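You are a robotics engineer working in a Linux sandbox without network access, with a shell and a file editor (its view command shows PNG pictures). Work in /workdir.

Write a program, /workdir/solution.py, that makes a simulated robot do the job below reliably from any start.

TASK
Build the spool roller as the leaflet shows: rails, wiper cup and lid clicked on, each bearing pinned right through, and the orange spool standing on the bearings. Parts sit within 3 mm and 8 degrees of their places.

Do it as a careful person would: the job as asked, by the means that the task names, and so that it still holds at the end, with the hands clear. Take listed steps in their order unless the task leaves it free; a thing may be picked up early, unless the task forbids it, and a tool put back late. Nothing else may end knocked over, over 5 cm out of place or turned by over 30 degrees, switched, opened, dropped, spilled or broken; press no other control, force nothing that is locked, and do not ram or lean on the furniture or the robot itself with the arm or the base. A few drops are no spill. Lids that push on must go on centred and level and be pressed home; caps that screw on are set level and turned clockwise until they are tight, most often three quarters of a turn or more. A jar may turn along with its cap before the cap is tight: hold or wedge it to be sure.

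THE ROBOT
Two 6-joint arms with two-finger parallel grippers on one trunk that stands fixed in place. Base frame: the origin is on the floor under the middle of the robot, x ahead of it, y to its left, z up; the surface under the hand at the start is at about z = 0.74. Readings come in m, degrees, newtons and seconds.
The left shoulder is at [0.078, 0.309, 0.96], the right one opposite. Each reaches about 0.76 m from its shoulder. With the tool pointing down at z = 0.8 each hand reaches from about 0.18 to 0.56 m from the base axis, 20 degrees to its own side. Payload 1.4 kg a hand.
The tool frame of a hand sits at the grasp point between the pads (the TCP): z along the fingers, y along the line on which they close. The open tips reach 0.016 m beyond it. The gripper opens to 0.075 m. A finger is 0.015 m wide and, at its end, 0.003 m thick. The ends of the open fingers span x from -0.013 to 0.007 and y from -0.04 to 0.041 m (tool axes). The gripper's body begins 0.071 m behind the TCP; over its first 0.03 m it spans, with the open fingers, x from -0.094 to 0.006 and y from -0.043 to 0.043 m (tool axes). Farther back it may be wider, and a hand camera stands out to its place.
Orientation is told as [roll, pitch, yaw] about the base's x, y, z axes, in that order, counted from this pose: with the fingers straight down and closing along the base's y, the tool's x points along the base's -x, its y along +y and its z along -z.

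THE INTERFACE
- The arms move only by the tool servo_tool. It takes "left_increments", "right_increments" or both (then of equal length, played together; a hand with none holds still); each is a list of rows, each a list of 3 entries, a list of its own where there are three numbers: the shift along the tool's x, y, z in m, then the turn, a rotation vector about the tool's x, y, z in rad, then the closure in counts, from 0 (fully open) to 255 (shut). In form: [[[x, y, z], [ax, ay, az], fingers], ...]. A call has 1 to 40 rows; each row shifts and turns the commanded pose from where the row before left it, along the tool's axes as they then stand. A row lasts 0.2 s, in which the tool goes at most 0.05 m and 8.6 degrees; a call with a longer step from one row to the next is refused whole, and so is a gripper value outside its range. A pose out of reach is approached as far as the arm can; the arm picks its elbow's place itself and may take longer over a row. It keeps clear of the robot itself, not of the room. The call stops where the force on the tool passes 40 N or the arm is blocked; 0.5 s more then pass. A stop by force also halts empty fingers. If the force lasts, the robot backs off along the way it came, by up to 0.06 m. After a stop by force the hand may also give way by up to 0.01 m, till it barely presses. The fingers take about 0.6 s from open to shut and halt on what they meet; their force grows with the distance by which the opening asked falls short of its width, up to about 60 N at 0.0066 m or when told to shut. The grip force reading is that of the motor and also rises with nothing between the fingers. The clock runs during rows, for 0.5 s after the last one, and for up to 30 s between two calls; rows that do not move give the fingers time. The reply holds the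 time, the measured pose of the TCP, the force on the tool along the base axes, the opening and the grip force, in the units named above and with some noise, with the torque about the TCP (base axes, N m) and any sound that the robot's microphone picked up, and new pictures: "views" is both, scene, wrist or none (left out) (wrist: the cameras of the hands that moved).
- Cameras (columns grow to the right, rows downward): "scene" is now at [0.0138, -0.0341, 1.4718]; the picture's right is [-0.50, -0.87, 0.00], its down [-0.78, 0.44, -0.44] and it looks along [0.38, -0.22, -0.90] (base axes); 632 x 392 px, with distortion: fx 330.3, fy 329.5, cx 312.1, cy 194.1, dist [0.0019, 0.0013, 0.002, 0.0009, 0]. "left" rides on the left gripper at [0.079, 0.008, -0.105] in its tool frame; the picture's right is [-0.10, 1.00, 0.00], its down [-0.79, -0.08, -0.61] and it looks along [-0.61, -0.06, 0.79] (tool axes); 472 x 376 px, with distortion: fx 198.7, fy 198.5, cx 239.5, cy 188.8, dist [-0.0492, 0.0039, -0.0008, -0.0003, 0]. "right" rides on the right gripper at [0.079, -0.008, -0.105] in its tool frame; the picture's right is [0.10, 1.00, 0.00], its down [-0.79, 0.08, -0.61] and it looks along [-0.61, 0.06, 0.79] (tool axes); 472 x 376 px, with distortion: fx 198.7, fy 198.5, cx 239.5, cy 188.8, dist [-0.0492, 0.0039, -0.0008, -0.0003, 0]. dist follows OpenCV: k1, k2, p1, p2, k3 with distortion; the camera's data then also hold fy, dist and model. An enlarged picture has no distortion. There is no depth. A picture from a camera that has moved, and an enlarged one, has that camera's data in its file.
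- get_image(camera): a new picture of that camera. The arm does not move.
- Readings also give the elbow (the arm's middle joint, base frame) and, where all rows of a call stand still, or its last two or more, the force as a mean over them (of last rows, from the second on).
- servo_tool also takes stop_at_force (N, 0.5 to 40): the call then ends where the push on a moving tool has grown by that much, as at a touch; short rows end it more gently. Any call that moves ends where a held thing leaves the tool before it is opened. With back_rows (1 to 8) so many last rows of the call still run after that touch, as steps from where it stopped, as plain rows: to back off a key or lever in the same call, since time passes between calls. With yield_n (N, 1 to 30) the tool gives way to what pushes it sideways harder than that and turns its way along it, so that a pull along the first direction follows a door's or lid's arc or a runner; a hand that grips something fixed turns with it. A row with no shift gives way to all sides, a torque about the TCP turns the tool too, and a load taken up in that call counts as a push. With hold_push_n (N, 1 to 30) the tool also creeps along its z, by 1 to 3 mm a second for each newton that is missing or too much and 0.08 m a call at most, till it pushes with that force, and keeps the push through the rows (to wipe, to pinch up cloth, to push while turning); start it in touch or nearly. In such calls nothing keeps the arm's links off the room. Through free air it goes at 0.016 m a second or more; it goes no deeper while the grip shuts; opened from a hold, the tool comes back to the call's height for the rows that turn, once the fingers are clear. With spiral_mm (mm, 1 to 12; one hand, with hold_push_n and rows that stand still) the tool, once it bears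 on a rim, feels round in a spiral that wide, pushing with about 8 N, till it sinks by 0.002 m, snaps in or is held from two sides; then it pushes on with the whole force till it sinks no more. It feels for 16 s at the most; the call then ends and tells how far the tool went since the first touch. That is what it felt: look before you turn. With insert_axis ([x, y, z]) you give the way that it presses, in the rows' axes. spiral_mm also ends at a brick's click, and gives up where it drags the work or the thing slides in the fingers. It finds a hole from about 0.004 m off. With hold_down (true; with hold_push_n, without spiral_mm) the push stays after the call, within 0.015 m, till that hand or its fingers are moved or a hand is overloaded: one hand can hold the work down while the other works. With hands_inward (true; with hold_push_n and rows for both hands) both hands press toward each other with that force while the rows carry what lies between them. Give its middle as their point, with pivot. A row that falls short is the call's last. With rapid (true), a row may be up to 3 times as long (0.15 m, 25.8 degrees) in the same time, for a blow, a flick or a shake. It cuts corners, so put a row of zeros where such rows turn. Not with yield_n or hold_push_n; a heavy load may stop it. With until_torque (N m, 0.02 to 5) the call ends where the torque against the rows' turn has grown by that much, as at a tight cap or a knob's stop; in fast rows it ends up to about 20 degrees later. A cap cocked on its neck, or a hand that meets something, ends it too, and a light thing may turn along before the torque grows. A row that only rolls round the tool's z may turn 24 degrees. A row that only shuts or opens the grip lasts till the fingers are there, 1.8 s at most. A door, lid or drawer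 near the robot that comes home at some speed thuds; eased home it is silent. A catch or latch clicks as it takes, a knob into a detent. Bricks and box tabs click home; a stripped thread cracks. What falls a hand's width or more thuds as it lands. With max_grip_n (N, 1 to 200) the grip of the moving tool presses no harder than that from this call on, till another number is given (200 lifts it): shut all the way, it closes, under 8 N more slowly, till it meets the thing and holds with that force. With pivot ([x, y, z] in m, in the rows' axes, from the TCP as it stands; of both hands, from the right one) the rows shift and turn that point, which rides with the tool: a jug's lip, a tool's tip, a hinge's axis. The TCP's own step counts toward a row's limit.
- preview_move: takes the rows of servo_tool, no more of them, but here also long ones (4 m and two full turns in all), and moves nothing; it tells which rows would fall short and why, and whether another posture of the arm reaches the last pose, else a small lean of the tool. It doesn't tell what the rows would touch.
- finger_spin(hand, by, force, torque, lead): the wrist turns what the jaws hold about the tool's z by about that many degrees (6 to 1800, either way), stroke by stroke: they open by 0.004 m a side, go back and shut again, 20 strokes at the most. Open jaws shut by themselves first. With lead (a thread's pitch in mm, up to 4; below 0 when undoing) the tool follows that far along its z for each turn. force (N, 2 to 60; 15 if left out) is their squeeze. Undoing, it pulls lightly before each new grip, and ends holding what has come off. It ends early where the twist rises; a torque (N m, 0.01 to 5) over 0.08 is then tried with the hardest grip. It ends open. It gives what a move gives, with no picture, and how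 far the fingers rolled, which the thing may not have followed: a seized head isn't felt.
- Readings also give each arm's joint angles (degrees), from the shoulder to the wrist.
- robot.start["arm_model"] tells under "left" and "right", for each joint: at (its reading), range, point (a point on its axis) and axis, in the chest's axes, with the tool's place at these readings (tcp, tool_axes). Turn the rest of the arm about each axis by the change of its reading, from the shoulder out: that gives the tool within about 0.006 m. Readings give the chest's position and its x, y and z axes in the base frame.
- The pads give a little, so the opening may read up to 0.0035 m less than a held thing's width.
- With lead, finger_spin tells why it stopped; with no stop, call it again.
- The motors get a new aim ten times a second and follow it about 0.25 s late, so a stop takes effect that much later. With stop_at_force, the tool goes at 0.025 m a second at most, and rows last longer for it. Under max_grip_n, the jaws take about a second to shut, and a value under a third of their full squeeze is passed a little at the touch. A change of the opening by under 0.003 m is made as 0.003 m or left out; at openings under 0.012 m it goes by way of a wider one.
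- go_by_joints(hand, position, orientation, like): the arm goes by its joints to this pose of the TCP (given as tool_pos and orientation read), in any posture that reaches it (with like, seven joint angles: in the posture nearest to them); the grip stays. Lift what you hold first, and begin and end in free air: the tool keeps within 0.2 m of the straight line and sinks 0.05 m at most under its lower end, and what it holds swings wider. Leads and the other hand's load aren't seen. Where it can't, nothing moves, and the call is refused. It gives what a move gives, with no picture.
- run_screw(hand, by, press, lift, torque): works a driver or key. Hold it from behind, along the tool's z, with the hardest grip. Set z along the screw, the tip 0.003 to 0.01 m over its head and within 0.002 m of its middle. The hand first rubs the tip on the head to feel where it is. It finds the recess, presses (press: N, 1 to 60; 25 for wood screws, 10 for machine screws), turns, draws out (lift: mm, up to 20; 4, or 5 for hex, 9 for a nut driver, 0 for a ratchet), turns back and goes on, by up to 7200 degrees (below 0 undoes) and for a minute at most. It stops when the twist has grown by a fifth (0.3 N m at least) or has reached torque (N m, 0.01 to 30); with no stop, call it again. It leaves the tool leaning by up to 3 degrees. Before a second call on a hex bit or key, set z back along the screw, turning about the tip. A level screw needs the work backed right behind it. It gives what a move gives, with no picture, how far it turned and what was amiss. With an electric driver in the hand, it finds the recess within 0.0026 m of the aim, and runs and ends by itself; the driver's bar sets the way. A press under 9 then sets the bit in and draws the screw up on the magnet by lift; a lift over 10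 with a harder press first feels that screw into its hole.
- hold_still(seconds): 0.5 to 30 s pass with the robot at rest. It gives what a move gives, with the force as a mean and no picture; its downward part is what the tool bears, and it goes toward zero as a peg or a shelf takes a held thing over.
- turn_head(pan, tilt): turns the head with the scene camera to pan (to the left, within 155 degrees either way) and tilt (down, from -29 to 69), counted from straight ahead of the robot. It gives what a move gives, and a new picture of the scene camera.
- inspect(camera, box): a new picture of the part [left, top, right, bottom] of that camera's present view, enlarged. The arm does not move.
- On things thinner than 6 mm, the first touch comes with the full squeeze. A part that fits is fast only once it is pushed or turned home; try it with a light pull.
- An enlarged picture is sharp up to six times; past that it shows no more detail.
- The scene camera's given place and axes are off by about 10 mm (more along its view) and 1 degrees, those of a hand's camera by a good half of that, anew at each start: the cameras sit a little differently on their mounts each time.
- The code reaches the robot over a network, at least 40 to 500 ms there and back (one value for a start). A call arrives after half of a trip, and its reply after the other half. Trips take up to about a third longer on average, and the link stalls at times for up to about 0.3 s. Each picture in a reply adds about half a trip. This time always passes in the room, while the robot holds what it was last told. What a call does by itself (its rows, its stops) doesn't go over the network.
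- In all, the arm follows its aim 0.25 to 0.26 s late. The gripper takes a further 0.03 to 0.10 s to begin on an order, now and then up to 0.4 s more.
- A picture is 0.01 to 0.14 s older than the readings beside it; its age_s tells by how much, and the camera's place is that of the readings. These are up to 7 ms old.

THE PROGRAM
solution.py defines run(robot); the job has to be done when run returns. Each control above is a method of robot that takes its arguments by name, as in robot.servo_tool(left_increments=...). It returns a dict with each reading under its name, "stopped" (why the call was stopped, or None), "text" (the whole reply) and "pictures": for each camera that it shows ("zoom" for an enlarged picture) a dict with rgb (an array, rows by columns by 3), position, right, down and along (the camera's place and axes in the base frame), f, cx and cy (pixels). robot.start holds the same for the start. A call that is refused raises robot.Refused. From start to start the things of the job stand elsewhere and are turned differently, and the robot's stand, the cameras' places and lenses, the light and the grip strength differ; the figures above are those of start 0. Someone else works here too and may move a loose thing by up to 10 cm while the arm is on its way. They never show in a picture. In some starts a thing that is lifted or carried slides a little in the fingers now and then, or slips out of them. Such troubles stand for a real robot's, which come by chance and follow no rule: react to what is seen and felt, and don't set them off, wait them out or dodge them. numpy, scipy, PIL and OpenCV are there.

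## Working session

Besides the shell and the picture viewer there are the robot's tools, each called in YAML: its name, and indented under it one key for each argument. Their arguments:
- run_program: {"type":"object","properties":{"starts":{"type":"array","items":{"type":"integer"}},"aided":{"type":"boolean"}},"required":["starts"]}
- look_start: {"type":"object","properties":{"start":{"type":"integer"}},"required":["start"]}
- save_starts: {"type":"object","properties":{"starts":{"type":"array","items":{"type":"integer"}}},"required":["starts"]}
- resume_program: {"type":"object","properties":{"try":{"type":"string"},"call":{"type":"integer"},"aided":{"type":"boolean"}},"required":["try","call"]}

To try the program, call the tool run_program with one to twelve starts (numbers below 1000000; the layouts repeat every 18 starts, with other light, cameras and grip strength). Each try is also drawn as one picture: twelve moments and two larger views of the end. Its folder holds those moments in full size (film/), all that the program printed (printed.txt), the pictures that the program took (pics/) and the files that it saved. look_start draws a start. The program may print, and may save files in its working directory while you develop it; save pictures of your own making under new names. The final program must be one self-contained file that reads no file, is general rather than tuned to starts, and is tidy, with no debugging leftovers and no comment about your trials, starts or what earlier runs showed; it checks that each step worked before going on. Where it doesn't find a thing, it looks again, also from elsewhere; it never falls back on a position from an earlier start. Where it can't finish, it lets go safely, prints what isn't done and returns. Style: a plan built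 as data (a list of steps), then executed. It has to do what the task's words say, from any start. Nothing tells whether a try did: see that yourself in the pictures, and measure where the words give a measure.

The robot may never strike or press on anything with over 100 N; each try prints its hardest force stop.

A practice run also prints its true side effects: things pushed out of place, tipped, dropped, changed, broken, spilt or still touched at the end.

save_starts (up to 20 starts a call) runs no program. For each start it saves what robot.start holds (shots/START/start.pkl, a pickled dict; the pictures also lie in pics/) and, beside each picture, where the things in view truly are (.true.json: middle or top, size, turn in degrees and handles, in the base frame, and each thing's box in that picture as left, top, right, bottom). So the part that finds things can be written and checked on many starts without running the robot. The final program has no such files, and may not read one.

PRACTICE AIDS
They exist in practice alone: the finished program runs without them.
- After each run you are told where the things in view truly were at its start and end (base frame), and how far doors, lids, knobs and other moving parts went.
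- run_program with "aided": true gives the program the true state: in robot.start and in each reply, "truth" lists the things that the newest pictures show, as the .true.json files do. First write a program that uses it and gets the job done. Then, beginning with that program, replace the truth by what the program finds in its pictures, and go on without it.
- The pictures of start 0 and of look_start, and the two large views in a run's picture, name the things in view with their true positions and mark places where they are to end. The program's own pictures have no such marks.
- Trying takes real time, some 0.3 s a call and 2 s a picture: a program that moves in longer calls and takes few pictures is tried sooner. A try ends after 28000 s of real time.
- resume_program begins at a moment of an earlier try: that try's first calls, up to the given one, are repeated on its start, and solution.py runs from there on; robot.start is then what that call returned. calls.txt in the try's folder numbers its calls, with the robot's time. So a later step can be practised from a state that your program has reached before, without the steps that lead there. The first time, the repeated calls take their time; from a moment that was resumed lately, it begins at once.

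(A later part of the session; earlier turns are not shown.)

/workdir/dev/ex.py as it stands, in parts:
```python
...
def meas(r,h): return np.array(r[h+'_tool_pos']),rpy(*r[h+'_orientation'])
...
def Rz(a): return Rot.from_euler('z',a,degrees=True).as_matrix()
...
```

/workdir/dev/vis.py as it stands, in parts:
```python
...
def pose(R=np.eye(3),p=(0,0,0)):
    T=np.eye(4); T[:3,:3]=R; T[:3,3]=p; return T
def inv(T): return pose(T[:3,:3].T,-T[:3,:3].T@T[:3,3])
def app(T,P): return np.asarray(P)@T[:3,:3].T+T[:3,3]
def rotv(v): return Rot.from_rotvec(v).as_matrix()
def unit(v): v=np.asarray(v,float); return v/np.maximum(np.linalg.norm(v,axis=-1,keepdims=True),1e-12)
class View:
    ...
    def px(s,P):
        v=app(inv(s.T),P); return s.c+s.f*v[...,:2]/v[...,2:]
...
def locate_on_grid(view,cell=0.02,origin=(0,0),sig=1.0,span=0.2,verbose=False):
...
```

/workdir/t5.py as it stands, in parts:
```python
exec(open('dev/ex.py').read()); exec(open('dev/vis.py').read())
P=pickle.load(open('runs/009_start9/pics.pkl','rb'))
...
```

View /workdir/v/a.png

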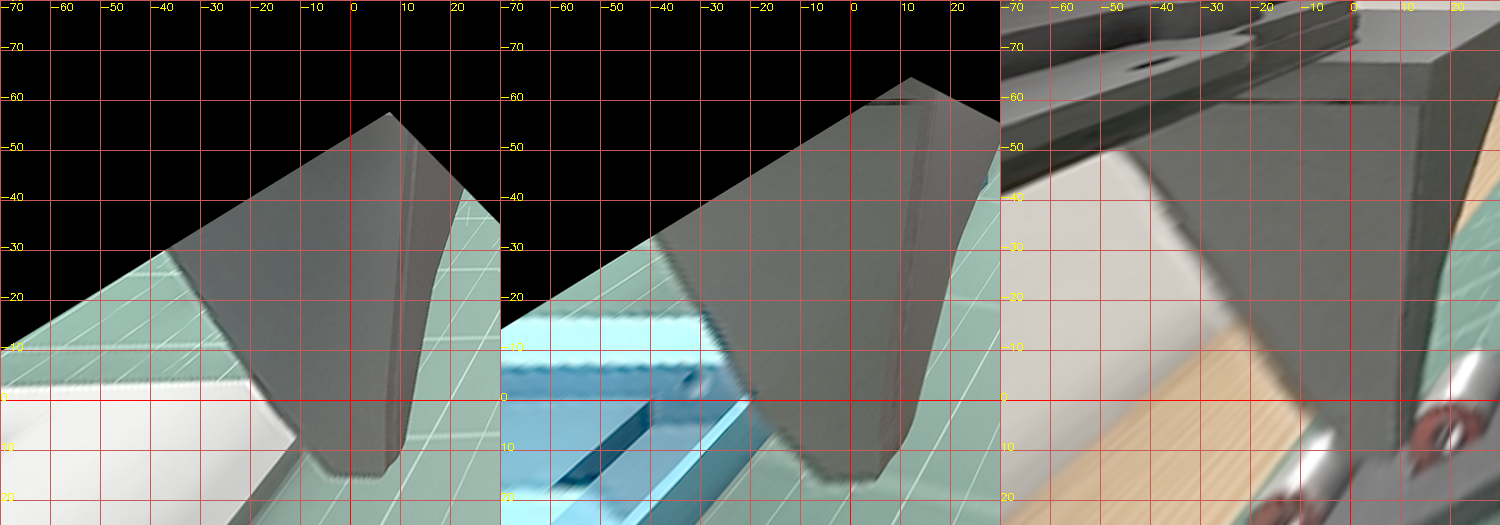

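```bash
cd /workdir; cat > dev/meas.py <<'EOF'
exec(open('dev/ex.py').read()); exec(open('dev/vis.py').read())
def world_views(path,groups,origin):
    P=pickle.load(open(path,'rb')); V={}
    for full,zs in groups.items():
        v=View(P[full]); T,inl,_=locate_on_grid(v,origin=origin); C=T@inv(v.T)
        if full in SHIFT: C[:3,3]+=SHIFT[full]
        for n in [full]+zs:
            V[n]=View(P[n]); V[n].T=C@V[n].T
    return V
SHIFT={'h0':[0,-0.02,0]}
def rect(v,O,U,Vv,ur,vr,s,step=10,gam=0.7):
    us=np.arange(ur[0],ur[1],1/s); vs=np.arange(vr[1],vr[0],-1/s); A,B=np.meshgrid(us,vs)
    uv=v.px(np.array(O)+A[...,None]/1000*np.array(U)+B[...,None]/1000*np.array(Vv)).astype(np.float32)
    im=cv2.remap(v.rgb[...,::-1],uv[...,0],uv[...,1],cv2.INTER_CUBIC); im=(255*(im/255.)**gam).astype(np.uint8)
    for x in range(int(np.ceil(ur[0]/step)*step),ur[1],step): cv2.line(im,(int((x-ur[0])*s),0),(int((x-ur[0])*s),2999),(90,90,200)); cv2.putText(im,str(x),(int((x-ur[0])*s),10),0,0.35,(0,255,255))
    for z in range(int(np.ceil(vr[0]/step)*step),vr[1],step): cv2.line(im,(0,int((vr[1]-z)*s)),(2999,int((vr[1]-z)*s)),(90,90,200)); cv2.putText(im,str(z),(0,int((vr[1]-z)*s)),0,0.35,(0,255,255))
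    return im
def stack(ims,out):
    w=max(i.shape[1] for i in ims); cv2.imwrite(out,np.vstack([np.pad(i,((0,4),(0,w-i.shape[1]),(0,0))) for i in ims]))
G7={'a0':['a_pegs','a_base'],'b0':['b_rail1','b_rails'],'c0':['c_rail','c_rail1','c_rail2'],'d0':['d_spool'],'f0':['f_cup','f_plug','f_bear'],'g0':['g_pin'],'h0':['h_pin','h_bear'],'i0':['i_pin','i_bear']}
EOF
cat > t6.py <<'EOF'
exec(open('dev/meas.py').read())
SHIFT={}
V=world_views('runs/007_start14/pics.pkl',G7,(0,0.01))
for n in G7: print(n,V[n].T[:3,3])
a=np.radians(6); X=np.array([np.cos(a),np.sin(a),0]); Y=np.array([-np.sin(a),np.cos(a),0]); Z=np.array([0,0,1.]); O=np.array([0.45,-0.033,0.74])
stack([rect(V['c_rail'],O+0.01*Y,X,Z,(-70,70),(-5,42),7),rect(V['c_rail'],O+0.0355*Z,X,Y,(-70,70),(-16,16),7),
 rect(V['b0'],[0.432,0.04,0.748],[1,0,0],[0,1,0],(-100,100),(-42,42),5)],'v/a.png')
EOF
python3 t6.py
```

```text
a0 [ 0.3493 -0.0066  0.9068]
b0 [ 0.3821 -0.0732  0.9316]
c0 [0.3986 0.0295 0.9225]
d0 [0.377  0.0118 0.9933]
f0 [0.2251 0.1621 0.9052]
g0 [0.2982 0.2693 0.9016]
h0 [0.3901 0.3162 0.9051]
i0 [0.3386 0.1813 0.9012]
```

View /workdir/v/a.png

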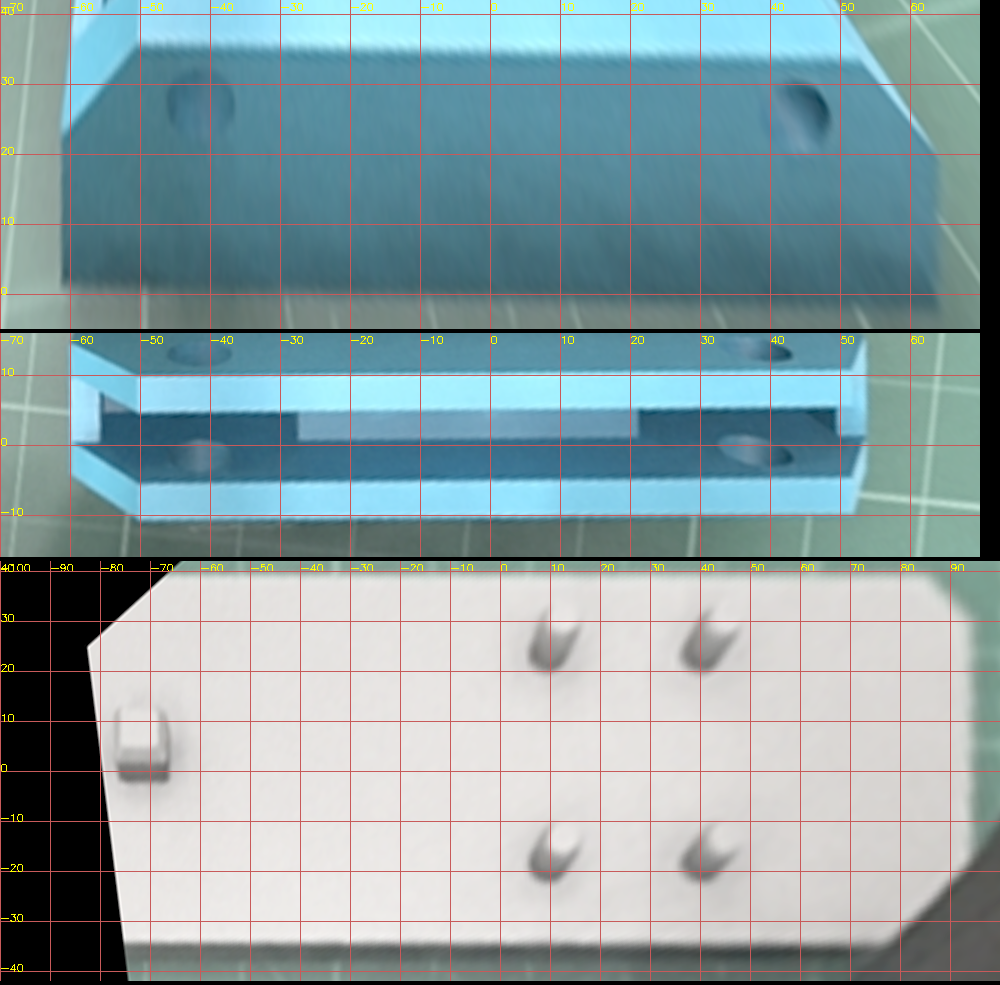

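```bash
cd /workdir; cat > dev/eng.py <<'EOF'
from scipy.spatial import ConvexHull
MM=0.001
EX,EY,EZ=np.eye(3)
def across(axis):
    u=unit(np.cross(axis,EX if abs(axis[0])<0.7 else EY)); return u,np.cross(axis,u)
class Shape:
    def __init__(s): s.lines=[];s.rings=[];s.tubes=[];s.solids=[];s.corners=np.zeros((0,3))
    def path(s,pts,closed=False):
        pts=np.array(pts,float)*MM
        s.lines+=list(zip(pts,np.roll(pts,-1,0)))[:None if closed else -1]; return s
    def solid(s,pts):
        pts=np.array(pts,float)*MM; s.corners=np.vstack([s.corners,pts])
        eq=ConvexHull(pts).equations; s.solids.append(eq[np.unique(eq.round(6),axis=0,return_index=True)[1]]); return s
    def prism(s,outline,shift,edges=True):
        a=np.array(outline,float); b=a+shift
        if edges:
            s.path(a,True).path(b,True)
            for e in zip(a,b): s.path(e)
        return s.solid([*a,*b])
    def ring(s,centre,axis,r):
        s.rings.append((np.array(centre,float)*MM,np.array(axis,float),r*MM)); return s
    def lathe(s,origin,axis,profile,rings=()):
        origin=np.array(origin,float); u,v=across(axis); t=np.linspace(0,2*np.pi,20,endpoint=False)[:,None]
        for (h0,r0),(h1,r1) in zip(profile,profile[1:]):
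            s.tubes.append(((origin+h0*axis)*MM,(origin+h1*axis)*MM,r0*MM,r1*MM))
        for k in rings: s.ring(origin+profile[k][0]*axis,axis,profile[k][1])
        return s.solid(np.vstack([origin+h*axis+r*(np.cos(t)*u+np.sin(t)*v) for h,r in profile]))
    def samples(s,eye,step,counts=None):
        segs=list(s.lines)
        for a,b,r0,r1 in s.tubes:
            ax=unit(b-a); h=(eye-a)@ax; out=eye-a-h*ax; dist=np.linalg.norm(out)
            c=(r0+(r1-r0)*h/np.linalg.norm(b-a))/max(dist,1e-9)
            if abs(c)<1:
                for sg in (-1,1):
                    n=(c*out+sg*np.sqrt(1-c*c)*np.cross(ax,out))/dist; segs.append((a+r0*n,b+r1*n))
        P=[];D=[];N=[]
        for a,b in segs:
            n=max(1,int(np.linalg.norm(b-a)/step)) if counts is None else counts[len(N)]; N.append(n)
            P.append(a+(np.arange(n)[:,None]+0.5)/n*(b-a)); D.append(np.tile(unit(b-a),(n,1)))
        for c,ax,r in s.rings:
            n=max(12,int(2*np.pi*r/step)) if counts is None else counts[len(N)]; N.append(n)
            t=np.linspace(0,2*np.pi,n,endpoint=False)[:,None]; u,v=across(ax)
            P.append(c+r*(np.cos(t)*u+np.sin(t)*v)); D.append(np.cos(t)*v-np.sin(t)*u)
        s.counts=N
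        return np.vstack(P),np.vstack(D)
    def hides(s,P,eye,grow):
        hit=np.zeros(len(P),bool)
        for eq in s.solids:
            depth=P@eq[:,:3].T+eq[:,3]-grow; rate=(eye-P)@eq[:,:3].T; t=-depth/np.where(np.abs(rate)<1e-12,1e-12,rate)
            hit|=np.maximum(np.where(rate<0,t,-np.inf).max(1),0)<np.minimum(np.where(rate>=0,t,np.inf).min(1),1)
        return hit
def visible(view,shape,T,others=(),spacing=4,border=4):
    eye=view.T[:3,3]; step=spacing*np.linalg.norm(T[:3,3]-eye)/view.f
    P,D=shape.samples(app(inv(T),eye),step); W=app(T,P); uv=view.px(W)
    ok=(app(inv(view.T),W)[:,2]>0.02)&(uv>border).all(1)&(uv<np.array(view.rgb.shape[1::-1])-1-border).all(1)
    ok[ok]=~shape.hides(P[ok],app(inv(T),eye),-0.15*MM)
    for sh,To in others: ok[ok]=~sh.hides(app(inv(To),W[ok]),app(inv(To),eye),0.8*MM)
    t=unit(view.px(W+1e-4*D@T[:3,:3].T)-uv)
    return P,uv,np.c_[-t[:,1],t[:,0]],ok
def sample(img,uv):
    flat=uv.reshape(1,-1,2).astype(np.float32); pad=-flat.shape[1]%1000
    flat=np.pad(flat,((0,0),(0,pad),(0,0))).reshape(-1,1000,2)
    out=cv2.remap(img,flat[...,0],flat[...,1],cv2.INTER_LINEAR,borderMode=cv2.BORDER_REPLICATE)
    out=out.reshape((-1,)+img.shape[2:]); return out[:len(out)-pad].reshape(uv.shape[:-1]+img.shape[2:])
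def find_edges(view,uv,n,radius):
    if not hasattr(view,'soft'): view.soft=cv2.GaussianBlur(view.rgb.astype(np.float32),(0,0),0.7)
    s=np.arange(-radius-1.5,radius+1.6,0.5); t=np.c_[n[:,1],-n[:,0]]
    prof=sum(sample(view.soft,(uv+k*t)[:,None]+s[:,None]*n[:,None]) for k in (-1.5,0,1.5))/3
    g=np.linalg.norm(prof[:,4:]-prof[:,:-4],axis=2); level=prof[:,2:-2].mean(2); s=s[2:-2]
    peak=(g[:,1:-1]>=g[:,:-2])&(g[:,1:-1]>g[:,2:]); rel=(g/(level+30))[:,1:-1]
    score=peak*np.minimum(rel,0.35)*np.exp(-0.5*(s[1:-1]/(0.6*radius))**2)
    k=score.argmax(1); i=np.arange(len(uv)); a,b,c=g[i,k],g[i,k+1],g[i,k+2]
    return s[k+1]+0.25*(a-c)/np.minimum(a-2*b+c,-1e-6),np.clip((rel[i,k]*peak[i,k]-0.04)/0.12,0,1)
def fit(view,shape,T,sd,others=(),prior=None,radii=(8,5,3,2,2)):
    prior=T if prior is None else prior; info=np.diag(1/np.r_[np.array(sd[:3])*MM,np.radians(sd[3:])]**2)
    for radius in radii:
        P,uv,n,ok=visible(view,shape,T,others); P,uv,n=P[ok],uv[ok],n[ok]
        if len(P)<8: return T,0.0,0
        off,w=find_edges(view,uv,n,radius); goal=(uv*n).sum(1)+off
        for scale in (radius/2,radius/3,radius/4):
            W=app(T,P); v=app(inv(view.T),W); r=(view.px(W)*n).sum(1)-goal
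            g=np.c_[n,-(n*v[:,:2]).sum(1)/v[:,2]]*(view.f/v[:,2:])@view.T[:3,:3].T
            Jm=np.c_[g,np.cross(W-T[:3,3],g)]; wt=w/(1+(r/scale)**2)**2/max(scale,1)**2
            e=np.r_[T[:3,3]-prior[:3,3],Rot.from_matrix(T[:3,:3]@prior[:3,:3].T).as_rotvec()]
            st=-np.linalg.solve((Jm.T*wt)@Jm+info,(Jm.T*wt)@r+info@e)
            T=pose(rotv(st[3:])@T[:3,:3],T[:3,3]+st[:3])
    return T,float(np.mean((w>0.15)&(np.abs(r)<1.0))),len(P)
def draw(view,items,scale=1.0,others=()):
    im=cv2.resize(view.rgb[...,::-1],None,fx=scale,fy=scale,interpolation=cv2.INTER_CUBIC)
    for k,(sh,T) in enumerate(items):
        P,uv,n,ok=visible(view,sh,T,[*items[:k],*items[k+1:],*others])
        for a in uv[ok]: cv2.circle(im,tuple(np.round(((a+.5)*scale-.5)*16).astype(int)),10,(0,0,255),-1,cv2.LINE_AA,4)
    return im
EOF
cat > dev/dims.py <<'EOF'
exec(open('dev/meas.py').read()); exec(open('dev/eng.py').read())
from scipy.optimize import least_squares
def base_shape(p):
    s=Shape(); L,W,c,t=p['L'],p['W'],p['c'],p['t']
    s.prism([(x*a,y*b,0) for x,y,pts in ((1,1,0),(-1,1,1),(-1,-1,0),(1,-1,1)) for a,b in ([(L,W-c),(L-c,W)][::-1 if pts else 1])],(0,0,t))
    for x in (p['x0'],p['x1']):
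        for y in (-p['y'],p['y']): s.lathe((x,y,t),EZ,[(0,p['r']),(p['h0'],p['r']),(p['h1'],p['r1'])],(0,2))
    sq=lambda a,z:[(p['xs']+i*a,j*a,z) for i,j in ((1,1),(-1,1),(-1,-1),(1,-1))]
    s.prism(sq(p['a'],t),(0,0,p['hs0'])); s.path(sq(p['a1'],t+p['hs1']),True).solid(sq(p['a'],t+p['hs0'])+sq(p['a1'],t+p['hs1']))
    return s
def rail_shape(p):
    s=Shape(); L,H,h,l,W,w=p['L'],p['H'],p['h'],p['l'],p['W'],p['w']
    for sg in (-1,1):
        side=lambda y:[(-L,y,0),(-L,y,h),(-l,y,H),(l,y,H),(L,y,h),(L,y,0)]
        s.path(side(sg*W),True).path(side(sg*w)[1:5]).solid(side(sg*W)+side(sg*w))
        for e in (-1,1):
            s.path([(e*l,sg*w,H),(e*l,sg*W,H)]).path([(e*L,sg*w,h),(e*L,sg*W,h)])
            s.ring((e*p['xh'],sg*W,p['zh']),EY,p['rh']).ring((e*p['xh'],sg*w,p['zh']),EY,p['rh'])
        s.path([(sg*L,-W,0),(sg*L,W,0)])
        s.path([(sg*p['xp'],-w,p['ze']),(sg*p['xp'],w,p['ze'])]).path([(sg*L,-w,p['ze']),(sg*L,w,p['ze'])])
        s.solid([(sg*x,y,z) for x in (p['xp'],L) for y in (-W,W) for z in (0,p['ze'])])
        s.path([(sg*p['xm'],-w,p['zm']),(sg*p['xm'],w,p['zm'])])
        s.path([(sg*p['xm'],-w,p['zf']),(sg*p['xm'],w,p['zf'])])
    s.solid([(x,y,z) for x in (-p['xm'],p['xm']) for y in (-W,W) for z in (0,p['zm'])])
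    s.solid([(x,y,z) for x in (-L,L) for y in (-W,W) for z in (0,p['zf'])])
    return s
def adjust(maker,p,free,obs,sd,rounds=(6,4,3,2,2),camsd=(0.3,0.1)):
    """obs: list of (pose, [views]); objects move with prior sd, each view with a small prior."""
    nv=sum(len(v) for _,v in obs); x=np.r_[[p[k] for k in free],np.zeros(6*len(obs)+6*nv)]; p0=x[:len(free)].copy()
    def unpack(x):
        q=dict(p,**dict(zip(free,x))); sh=maker(q); out=[]; k=len(free)+6*len(obs)
        for i,(T,vs) in enumerate(obs):
            d=x[len(free)+6*i:][:6]; To=pose(rotv(np.radians(d[3:]))@T[:3,:3],T[:3,3]+d[:3]*MM)
            for v in vs:
                d=x[k:k+6]; k+=6; out.append((v,pose(rotv(np.radians(d[3:]))@To[:3,:3],To[:3,3]+d[:3]*MM)))
        return q,sh,out
    pri=np.r_[[3.]*len(free),list(sd)*len(obs),([camsd[0]]*3+[camsd[1]]*3)*nv]
    for rad in rounds:
        q,sh,out=unpack(x); M=[]
        for v,T in out:
            P,uv,n,ok=visible(v,sh,T,getattr(v,'others',())); off,w=find_edges(v,uv[ok],n[ok],rad*min(1,v.f/600)+0.5)
            M.append((list(sh.counts),ok,n[ok],(uv[ok]*n[ok]).sum(1)+off,w))
        def res(x):
            q,sh,out=unpack(x); o=[]
            for (v,T),(cn,ok,n,goal,w) in zip(out,M):
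                P,_=sh.samples(app(inv(T),v.T[:3,3]),1,cn); o.append(((v.px(app(T,P[ok]))*n).sum(1)-goal)*np.sqrt(w))
            return np.concatenate(o)
        for it in range(2):
            r=res(x); Jm=np.array([(res(x+1e-3*e)-r)/1e-3 for e in np.eye(len(x))]).T
            for sc in (rad/3,)*1:
                wt=1/(1+(r/sc)**2)**2; H=(Jm.T*wt)@Jm+np.diag(1/pri**2)
                x=x-np.linalg.solve(H,(Jm.T*wt)@r+(x-np.r_[p0,np.zeros(len(x)-len(free))])/pri**2)
    q,sh,out=unpack(x); sdv=np.sqrt(np.diag(np.linalg.inv(H)))
    print({k:'%.2f(%.2f)'%(q[k],s) for k,s in zip(free,sdv)}); print('poses',x[len(free):][:6*len(obs)].reshape(-1,6).round(2).tolist())
    return q,sh,out
def sheet(ims,cols,out):
    h=max(i.shape[0] for i in ims); w=max(i.shape[1] for i in ims); ims=[np.pad(i,((0,h-i.shape[0]),(0,w-i.shape[1]),(0,0))) for i in ims]
    ims+=[np.zeros_like(ims[0])]*(-len(ims)%cols)
    cv2.imwrite(out,np.vstack([np.hstack(ims[i:i+cols]) for i in range(0,len(ims),cols)]))
EOF
cat > t7.py <<'EOF'
exec(open('dev/dims.py').read())
SHIFT={}
V=world_views('runs/007_start14/pics.pkl',G7,(0,0.01))
pb=dict(L=91,W=36,c=9,t=9,x0=9,x1=39,y=20,r=4,r1=3,h0=8,h1=10.5,xs=-71,a=5,a1=3.8,hs0=9,hs1=11)
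q,sh,out=adjust(base_shape,pb,[k for k in pb if k!='L'],[(pose(np.eye(3),(0.4325,0.041,0.74)),[V[n] for n in('a0','b0','c0','a_pegs','a_base','c_rail','f0')])],(3,3,.01,.01,.01,1),rounds=(8,6,4,3,2,2))
ims=[draw(v,[(sh,T)]) for v,T in out[1:2]+out[3:5]]
pr=dict(L=62,H=35.5,h=23,l=51,W=10,w=5,xh=43,zh=26.5,rh=5,xp=58.5,ze=23,xm=27.5,zm=18,zf=11)
q,sh,out=adjust(rail_shape,pr,list(pr),[(pose(Rz(6),(0.451,-0.033,0.74)),[V[n] for n in('b_rail1','b_rails','c_rail','c_rail1','c_rail2','a_base','a0','b0')])],(3,3,.01,.01,.01,1),rounds=(10,8,6,4,3,2,2))
ims+=[draw(v,[(sh,T)]) for v,T in out[:6]]
sheet(ims,3,'v/a.png')
EOF
time python3 t7.py
```

```text
Traceback (most recent call last):
  File "/workdir/t7.py", line 5, in <module>
    q,sh,out=adjust(base_shape,pb,[k for k in pb if k!='L'],[(pose(np.eye(3),(0.4325,0.041,0.74)),[V[n] for n in('a0','b0','c0','a_pegs','a_base','c_rail','f0')])],(3,3,.01,.01,.01,1),rounds=(8,6,4,3,2,2))
             ~~~~~~^^^^^^^^^^^^^^^^^^^^^^^^^^^^^^^^^^^^^^^^^^^^^^^^^^^^^^^^^^^^^^^^^^^^^^^^^^^^^^^^^^^^^^^^^^^^^^^^^^^^^^^^^^^^^^^^^^^^^^^^^^^^^^^^^^^^^^^^^^^^^^^^^^^^^^^^^^^^^^^^^^^^^^^^^^^^^^^^^^^^^^^^^^
  File "<string>", line 49, in adjust
  File "<string>", line 46, in res
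IndexError: boolean index did not match indexed array along axis 0; size of axis is 356 but size of corresponding boolean axis is 404

real	0m4.547s
user	0m4.591s
sys	0m0.202s
```

View /workdir/v/a.png

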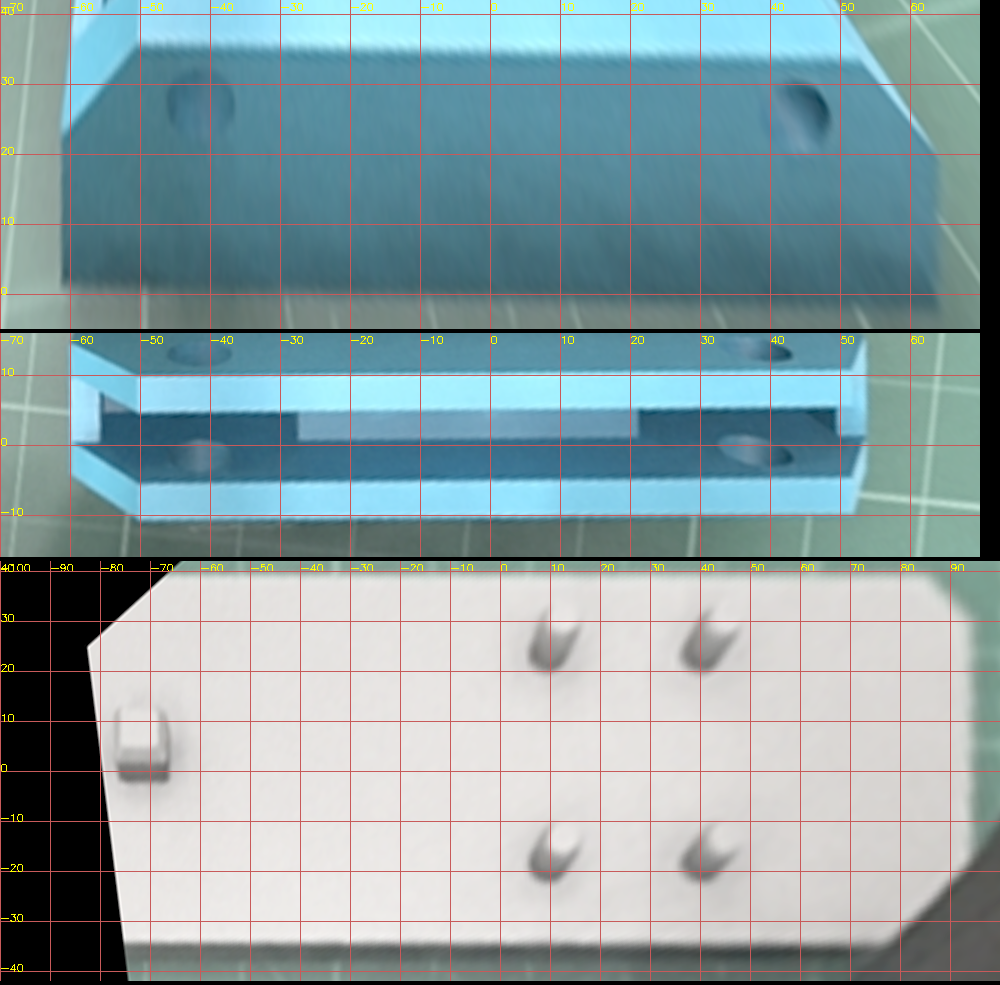

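```bash
cd /workdir; python3 - <<'EOF'
s=open('dev/eng.py').read()
s=s.replace("""segs.append((a+r0*n,b+r1*n))
""","""segs.append((a+r0*n,b+r1*n))
            else: segs+=[(a*.6+b*.4,b*.6+a*.4)]*2
""")
open('dev/eng.py','w').write(s)
EOF
rm v/a.png; time python3 t7.py
```

```text
{'W': '35.99(0.06)', 'c': '8.98(0.15)', 't': '11.27(0.21)', 'x0': '8.05(0.14)', 'x1': '38.15(0.13)', 'y': '20.58(0.04)', 'r': '3.99(0.03)', 'r1': '2.73(0.04)', 'h0': '7.77(1.43)', 'h1': '8.88(0.11)', 'xs': '-71.07(0.25)', 'a': '5.03(0.14)', 'a1': '3.53(0.18)', 'hs0': '7.14(0.61)', 'hs1': '8.93(0.65)'}
poses [[0.02, -0.82, 0.0, 0.0, -0.0, 0.08]]
{'L': '62.04(0.07)', 'H': '35.29(0.09)', 'h': '21.81(0.10)', 'l': '51.04(0.07)', 'W': '10.25(0.01)', 'w': '5.15(0.01)', 'xh': '42.00(0.07)', 'zh': '26.80(0.09)', 'rh': '4.99(0.02)', 'xp': '57.57(0.08)', 'ze': '21.85(0.12)', 'xm': '28.20(0.07)', 'zm': '17.96(0.20)', 'zf': '17.94(0.20)'}
poses [[-0.03, -0.12, 0.0, 0.0, -0.0, 0.43]]
real	0m24.505s
user	0m26.886s
sys	0m0.127s
```

View /workdir/v/a.png

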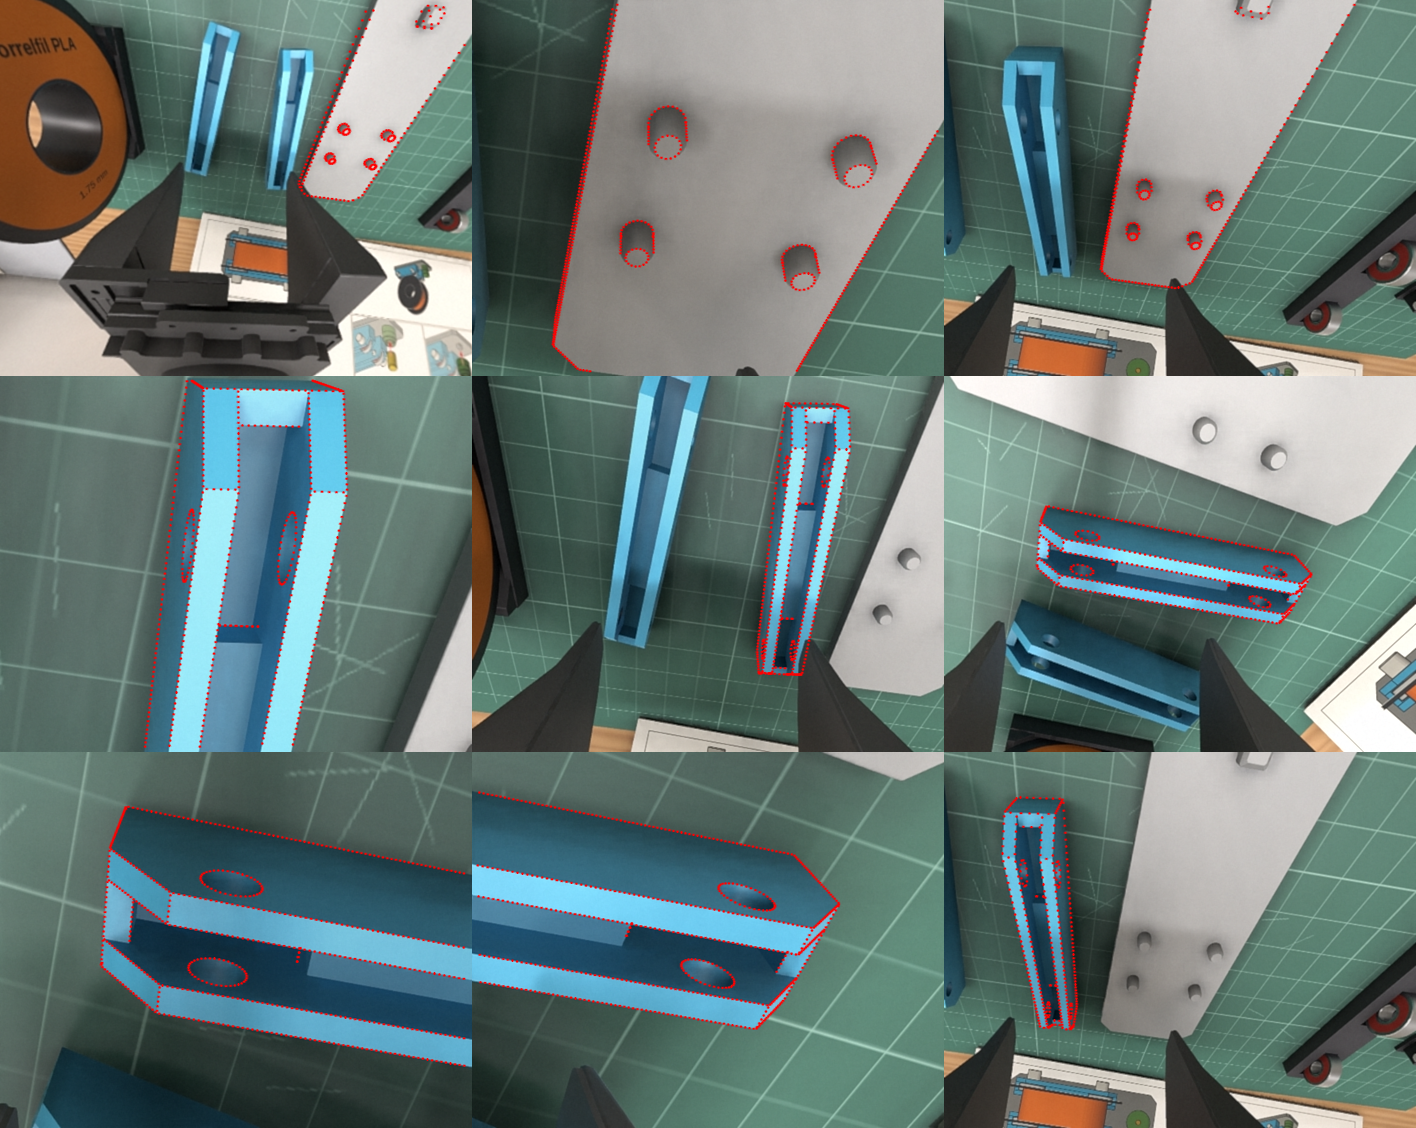

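```bash
cd /workdir; cat > t7.py <<'EOF'
exec(open('dev/dims.py').read())
SHIFT={}
V=world_views('runs/007_start14/pics.pkl',G7,(0,0.01))
P9=pickle.load(open('runs/009_start9/pics.pkl','rb'))
V9=world_views('runs/009_start9/pics.pkl',{'right_fing0_z2':['right_fing0_p'],'left_fing0_z2':['left_fing200_z6']},(0,0.01))
pb=dict(L=91,W=36,c=9,t=11.8,x0=8,x1=38,y=20.5,r=4,r1=2.8,h0=7,h1=9,xs=-71,a=5,a1=3.5,hs0=7,hs1=9)
q,sh,out=adjust(base_shape,pb,list(pb),[(pose(np.eye(3),(0.4325,0.0402,0.74)),[V[n] for n in('b0','c0','a_pegs','a_base','c_rail','f0')]+list(V9.values())[:2])],(3,3,.01,.01,.01,1),rounds=(6,4,3,2,2))
ims=[draw(v,[(sh,T)]) for v,T in out[-1:]]
pr=dict(L=62,H=35.3,h=21.8,l=51,W=10.25,w=5.15,xh=42,zh=26.8,rh=5,xp=57.6,ze=21.8,xm=26.4,zm=18,zf=11.3)
q,sh,out=adjust(rail_shape,pr,['xm','zm','zf'],[(pose(Rz(6.43),(0.451,-0.0331,0.74)),[V[n] for n in('b_rail1','b_rails','c_rail','c_rail1','c_rail2','a_base')])],(3,3,.01,.01,.01,1),rounds=(6,4,3,2,2))
ims+=[draw(v,[(sh,T)]) for v,T in out[:1]]
def pin_shape(p):
    s=Shape().lathe((0,0,0),EX,[(-p['hl'],p['R']-p['c']),(-p['hl']+p['c'],p['R']),(0,p['R'])],(0,2))
    return s.lathe((0,0,0),EX,[(0,p['r']),(p['l']-p['tl'],p['r']),(p['l'],p['rt'])],(2,))
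pp=dict(hl=12,R=8,c=0.8,r=4.7,l=23,tl=2.5,rt=3)
q,sh,out=adjust(pin_shape,pp,list(pp),[(pose(Rz(-90),(0.3535,0.2655,0.759)),[V[n] for n in('g_pin','h_pin','i_pin')])],(3,3,2,.01,2,2),rounds=(14,10,6,4,3,2,2))
ims+=[draw(v,[(sh,T)]) for v,T in out]
def bearing_shape(p):
    s=Shape().lathe((0,0,0),EY,[(-p['w'],p['R']),(p['w'],p['R'])],(0,1))
    for y in (-p['w'],p['w']):
        for r in ('r0','r1','r2'): s.ring((0,y,0),EY,p[r])
    return s
pp=dict(w=4.5,R=15,r0=5,r1=7.5,r2=13)
rack=(Shape().prism([(-120,-15,0),(120,-15,0),(120,15,0),(-120,15,0)],(0,0,12)),pose(np.eye(3),(0.431,0.19,0.74)))
for n in ('h_bear','i_bear','f_bear'): V[n].others=[rack]
q,sh,out=adjust(bearing_shape,pp,list(pp),[(pose(np.eye(3),(0.3995,0.19,0.758)),[V[n] for n in('h_bear','i_bear')]),(pose(np.eye(3),(0.3355,0.19,0.758)),[V[n] for n in('f_bear',)])],(3,3,2,2,.01,2),rounds=(10,6,4,3,2,2))
ims+=[draw(v,[(sh,T)],others=[rack]) for v,T in out[:2]]
def cup_shape(p):
    s=Shape().lathe((0,0,0),EZ,[(0,p['R']),(p['h'],p['R'])],(0,1)).ring((0,0,p['H']),EZ,p['ri']).ring((0,0,p['H']),EZ,p['rj'])
    return s.lathe((0,0,0),EZ,[(p['h'],p['r']),(p['H']-p['c'],p['r']),(p['H'],p['rt'])],(0,1))
pp=dict(R=15,h=21,H=28,r=12.3,rt=11.3,c=1,ri=10,rj=11.3)
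q,sh,out=adjust(cup_shape,pp,['R','h','r','ri','rj'],[(pose(np.eye(3),(0.2795,0.158,0.74)),[V[n] for n in('f_cup','f0','g0')])],(3,3,.01,.01,.01,.01),rounds=(10,6,4,3,2,2))
ims+=[draw(v,[(sh,T)]) for v,T in out[:1]]
def plug_shape(p): return Shape().lathe((0,0,0),EZ,[(0,p['rb']),(p['cb'],p['R']),(p['H']-p['c'],p['R']),(p['H'],p['rt'])],(1,3))
pp=dict(R=9.5,rb=8.5,cb=1,H=26,c=1,rt=8.5)
q,sh,out=adjust(plug_shape,pp,['R','cb','c','rt'],[(pose(np.eye(3),(0.3335,0.131,0.74)),[V[n] for n in('f_plug','f0','g0')])],(3,3,.01,.01,.01,.01),rounds=(10,6,4,3,2,2))
ims+=[draw(v,[(sh,T)]) for v,T in out[:1]]
sheet(ims,3,'v/a.png')
EOF
rm -f v/a.png; time python3 t7.py
```

```text
{'L': '91.03(0.14)', 'W': '35.95(0.05)', 'c': '9.01(0.15)', 't': '11.47(0.12)', 'x0': '8.13(0.13)', 'x1': '38.19(0.13)', 'y': '20.55(0.04)', 'r': '3.99(0.02)', 'r1': '2.74(0.04)', 'h0': '6.95(1.10)', 'h1': '8.87(0.11)', 'xs': '-70.91(0.21)', 'a': '5.05(0.14)', 'a1': '3.55(0.18)', 'hs0': '6.92(0.56)', 'hs1': '8.77(0.65)'}
poses [[-0.16, 0.0, 0.0, 0.0, -0.0, 0.08]]
{'xm': '26.21(0.18)', 'zm': '20.22(1.22)', 'zf': '10.34(0.74)'}
poses [[-0.03, 0.01, 0.0, 0.0, -0.0, 0.01]]
{'hl': '12.06(0.05)', 'R': '8.00(0.03)', 'c': '1.03(0.05)', 'r': '4.80(0.02)', 'l': '22.96(0.07)', 'tl': '2.55(0.18)', 'rt': '3.18(0.06)'}
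poses [[-0.17, 0.78, 0.0, -0.0, -0.0, 0.0]]
{'w': '4.59(0.02)', 'R': '14.78(0.05)', 'r0': '5.10(0.07)', 'r1': '7.49(0.05)', 'r2': '12.67(0.05)'}
poses [[-0.64, -0.04, -0.71, 0.89, 0.0, 0.22], [-1.28, -0.28, 1.33, -2.21, -0.0, -0.34]]
{'R': '14.71(0.03)', 'h': '21.45(0.11)', 'r': '12.06(0.03)', 'ri': '10.01(0.04)', 'rj': '11.25(0.04)'}
poses [[-0.23, 0.81, -0.0, 0.0, -0.0, -0.0]]
{'R': '9.41(0.03)', 'cb': '1.18(0.12)', 'c': '0.94(0.08)', 'rt': '8.41(0.03)'}
poses [[0.26, 0.23, 0.0, -0.0, -0.0, -0.0]]
real	0m23.184s
user	0m26.191s
sys	0m0.221s
```

View /workdir/v/a.png

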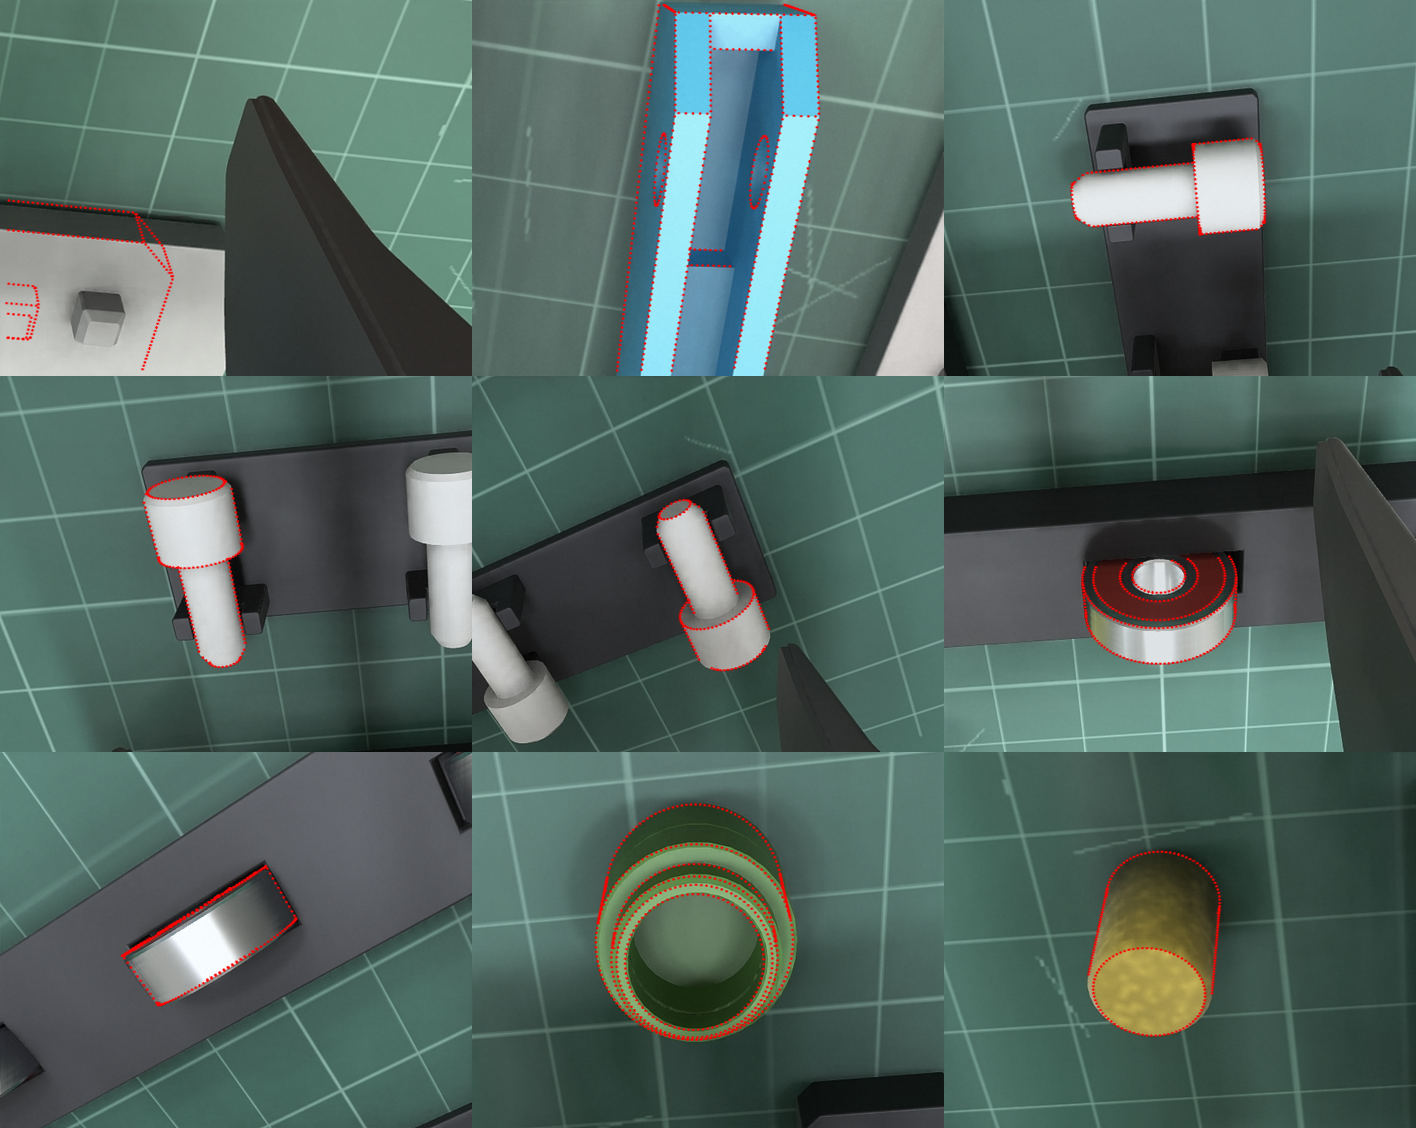

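```bash
cd /workdir
cat > t8.py <<'EOF'
exec(open('dev/dims.py').read())
def finger_pair(p,gap):
    s=Shape(); g=gap/2
    for sg in (-1,1):
        Y=lambda pts:[(x,sg*(y+g),z) for x,y,z in pts]
        A,B,C=(6,p['ya'],15.5),(p['xb'],p['ya'],p['zb']),(p['xc'],p['yc'],-30)
        D,E,F=(p['xd'],p['yd'],14),(p['xe'],p['ye'],p['ze']),(p['xf'],p['yf'],-35)
        if gap>30: s.path(Y([A,B,C]))
        else: s.path(Y([A,(p['xg'],p['yg'],-30)]))
        s.path(Y([D,E,F])).solid(Y([(-50,50,-90),(-51,50,-90),(-50,51,-90),(-50,50,-91)]))
    return s
p=dict(ya=0,xb=-5,zb=15.5,xc=-38,yc=0,xd=5,yd=3.2,xe=7,ye=7.5,ze=-3,xf=9,yf=23,xg=9.5,yg=0)
obs=[]
init={(9,'right'):[-2.3,.1,.6],(9,'left'):[-3.8,5,9.5],(15,'right'):[-4,0,3.6],(15,'left'):[-1,-.5,-10]}
for st in (9,15):
    P=pickle.load(open(f'runs/009_start{st}/pics.pkl','rb')); S=pickle.load(open(f'shots/{st}/start.pkl','rb'))
    for h in ('right','left'):
        pp,RR=meas(S,h); M=inv(pose(RR,pp))@View(S['pictures'][h]).T
        vs=[]
        for n in P:
            if n.startswith(h+'_fing'):
                v=View(P[n]); v.T=M; v.gap=P[n]['reading'][h+'_finger_gap']*1000; vs.append(v)
        # coarse: search translation on the open z2 picture
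        v=vs[0]; sh=finger_pair(p,75); g=cv2.GaussianBlur(v.rgb.astype(np.float32).mean(2),(0,0),1.5); best=(-1e9,)
        Pp,D=sh.samples(M[:3,3],0.002)
        for dx in np.arange(-10,10.1,1):
          for dy in np.arange(-10,10.1,1):
            for dz in np.arange(-14,14.1,2):
                t=M[:3,:3]@[dx*MM,dy*MM,dz*MM]; uv=v.px(Pp+t); tt=unit(v.px(Pp+t+1e-4*D)-uv); n=np.c_[-tt[:,1],tt[:,0]]
                a,b=sample(g,uv+2*n),sample(g,uv-2*n); sc=np.minimum(np.abs(a-b)/(a+b+20),0.3).mean()
                if sc>best[0]: best=(sc,t)
        print(st,h,best, -M[:3,:3].T@best[1])
        obs.append((pose(np.eye(3),best[1]),vs))
# joint fit with per-view gap
free=list(p); x=np.r_[[p[k] for k in free],np.zeros(6*len(obs))]; x0=x.copy(); pri=np.r_[[3.]*len(free),[3,3,3,.3,.3,.3]*len(obs)]
def unpack(x):
    q=dict(zip(free,x)); out=[]
    for i,(T,vs) in enumerate(obs):
        d=x[len(free)+6*i:][:6]; To=pose(rotv(np.radians(d[3:])),T[:3,3]+d[:3]*MM)
        out+=[(v,finger_pair(q,v.gap),To) for v in vs]
    return q,out
for rad in (14,10,6,4,3,2):
    q,out=unpack(x); Ms=[]
    for v,sh,T in out:
        Pp,uv,n,ok=visible(v,sh,T); off,w=find_edges(v,uv[ok],n[ok],rad*min(1,v.f/900)+0.5)
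        if v.gap<30: ok2=np.ones(len(Pp),bool); c=np.cumsum([0]+sh.counts); ok2[c[0]:c[1]]=ok2[c[3]:c[4]]=False; w=w*np.where(ok2[ok],1,0.3*(v.gap>5))
        Ms.append((list(sh.counts),ok,n[ok],(uv[ok]*n[ok]).sum(1)+off,w))
    def res(x):
        return np.concatenate([((v.px(app(T,sh.samples(np.zeros(3),1,cn)[0][ok]))*n).sum(1)-goal)*np.sqrt(w) for (v,sh,T),(cn,ok,n,goal,w) in zip(unpack(x)[1],Ms)])
    r=res(x); Jm=np.array([(res(x+1e-3*e)-r)/1e-3 for e in np.eye(len(x))]).T
    dx=np.zeros(len(x))
    for it in range(4):
        rr=r+Jm@dx; wt=1/(1+(rr/(rad/3))**2)**2; dx=dx-np.linalg.solve((Jm.T*wt)@Jm+np.diag(1/pri**2),(Jm.T*wt)@rr+(x+dx-x0)/pri**2)
    x=x+dx
q,out=unpack(x); print({k:round(v,2) for k,v in q.items()}); print(np.median(np.abs(res(x))))
for i,(T,vs) in enumerate(obs):
    d=x[len(free)+6*i:][:6]; print((-vs[0].T[:3,:3].T@(T[:3,3]*1000+d[:3])).round(2),d[3:].round(2))
ims=[draw(v,[(sh,T)]) for v,sh,T in [out[k] for k in (0,1,2,5,8,16)]]
sheet(ims,3,'v/a.png')
EOF
rm -f v/a.png; time python3 t8.py
```

```text
9 right (np.float32(0.17009842), array([-0.0025,  0.0023, -0.0046])) [-0.002 -0.005  0.002]
9 left (np.float32(0.15262195), array([ 0.0098,  0.004 , -0.0048])) [-0.003  0.005  0.01 ]
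15 right (np.float32(0.16544634), array([ 0.0017,  0.0049, -0.0016])) [-0.005 -0.     0.002]
15 left (np.float32(0.15345885), array([-0.0115,  0.0019,  0.0014])) [-0.003 -0.008 -0.008]
{'ya': np.float64(-0.03), 'xb': np.float64(-7.26), 'zb': np.float64(15.49), 'xc': np.float64(-45.13), 'yc': np.float64(1.78), 'xd': np.float64(6.79), 'yd': np.float64(3.08), 'xe': np.float64(6.58), 'ye': np.float64(5.71), 'ze': np.float64(-0.55), 'xf': np.float64(10.57), 'yf': np.float64(20.14), 'xg': np.float64(10.37), 'yg': np.float64(0.63)}
0.010919955237682188
[-2.15 -4.04  1.66] [ 0.1   0.49 -0.15]
[-3.27  4.73 10.35] [-0.   -0.43 -0.2 ]
[-4.9   0.52  1.02] [-0.8  -0.27 -0.47]
[-2.47 -6.51 -7.79] [-0.79  0.31 -0.31]
real	0m7.888s
user	0m8.268s
sys	0m0.303s
```

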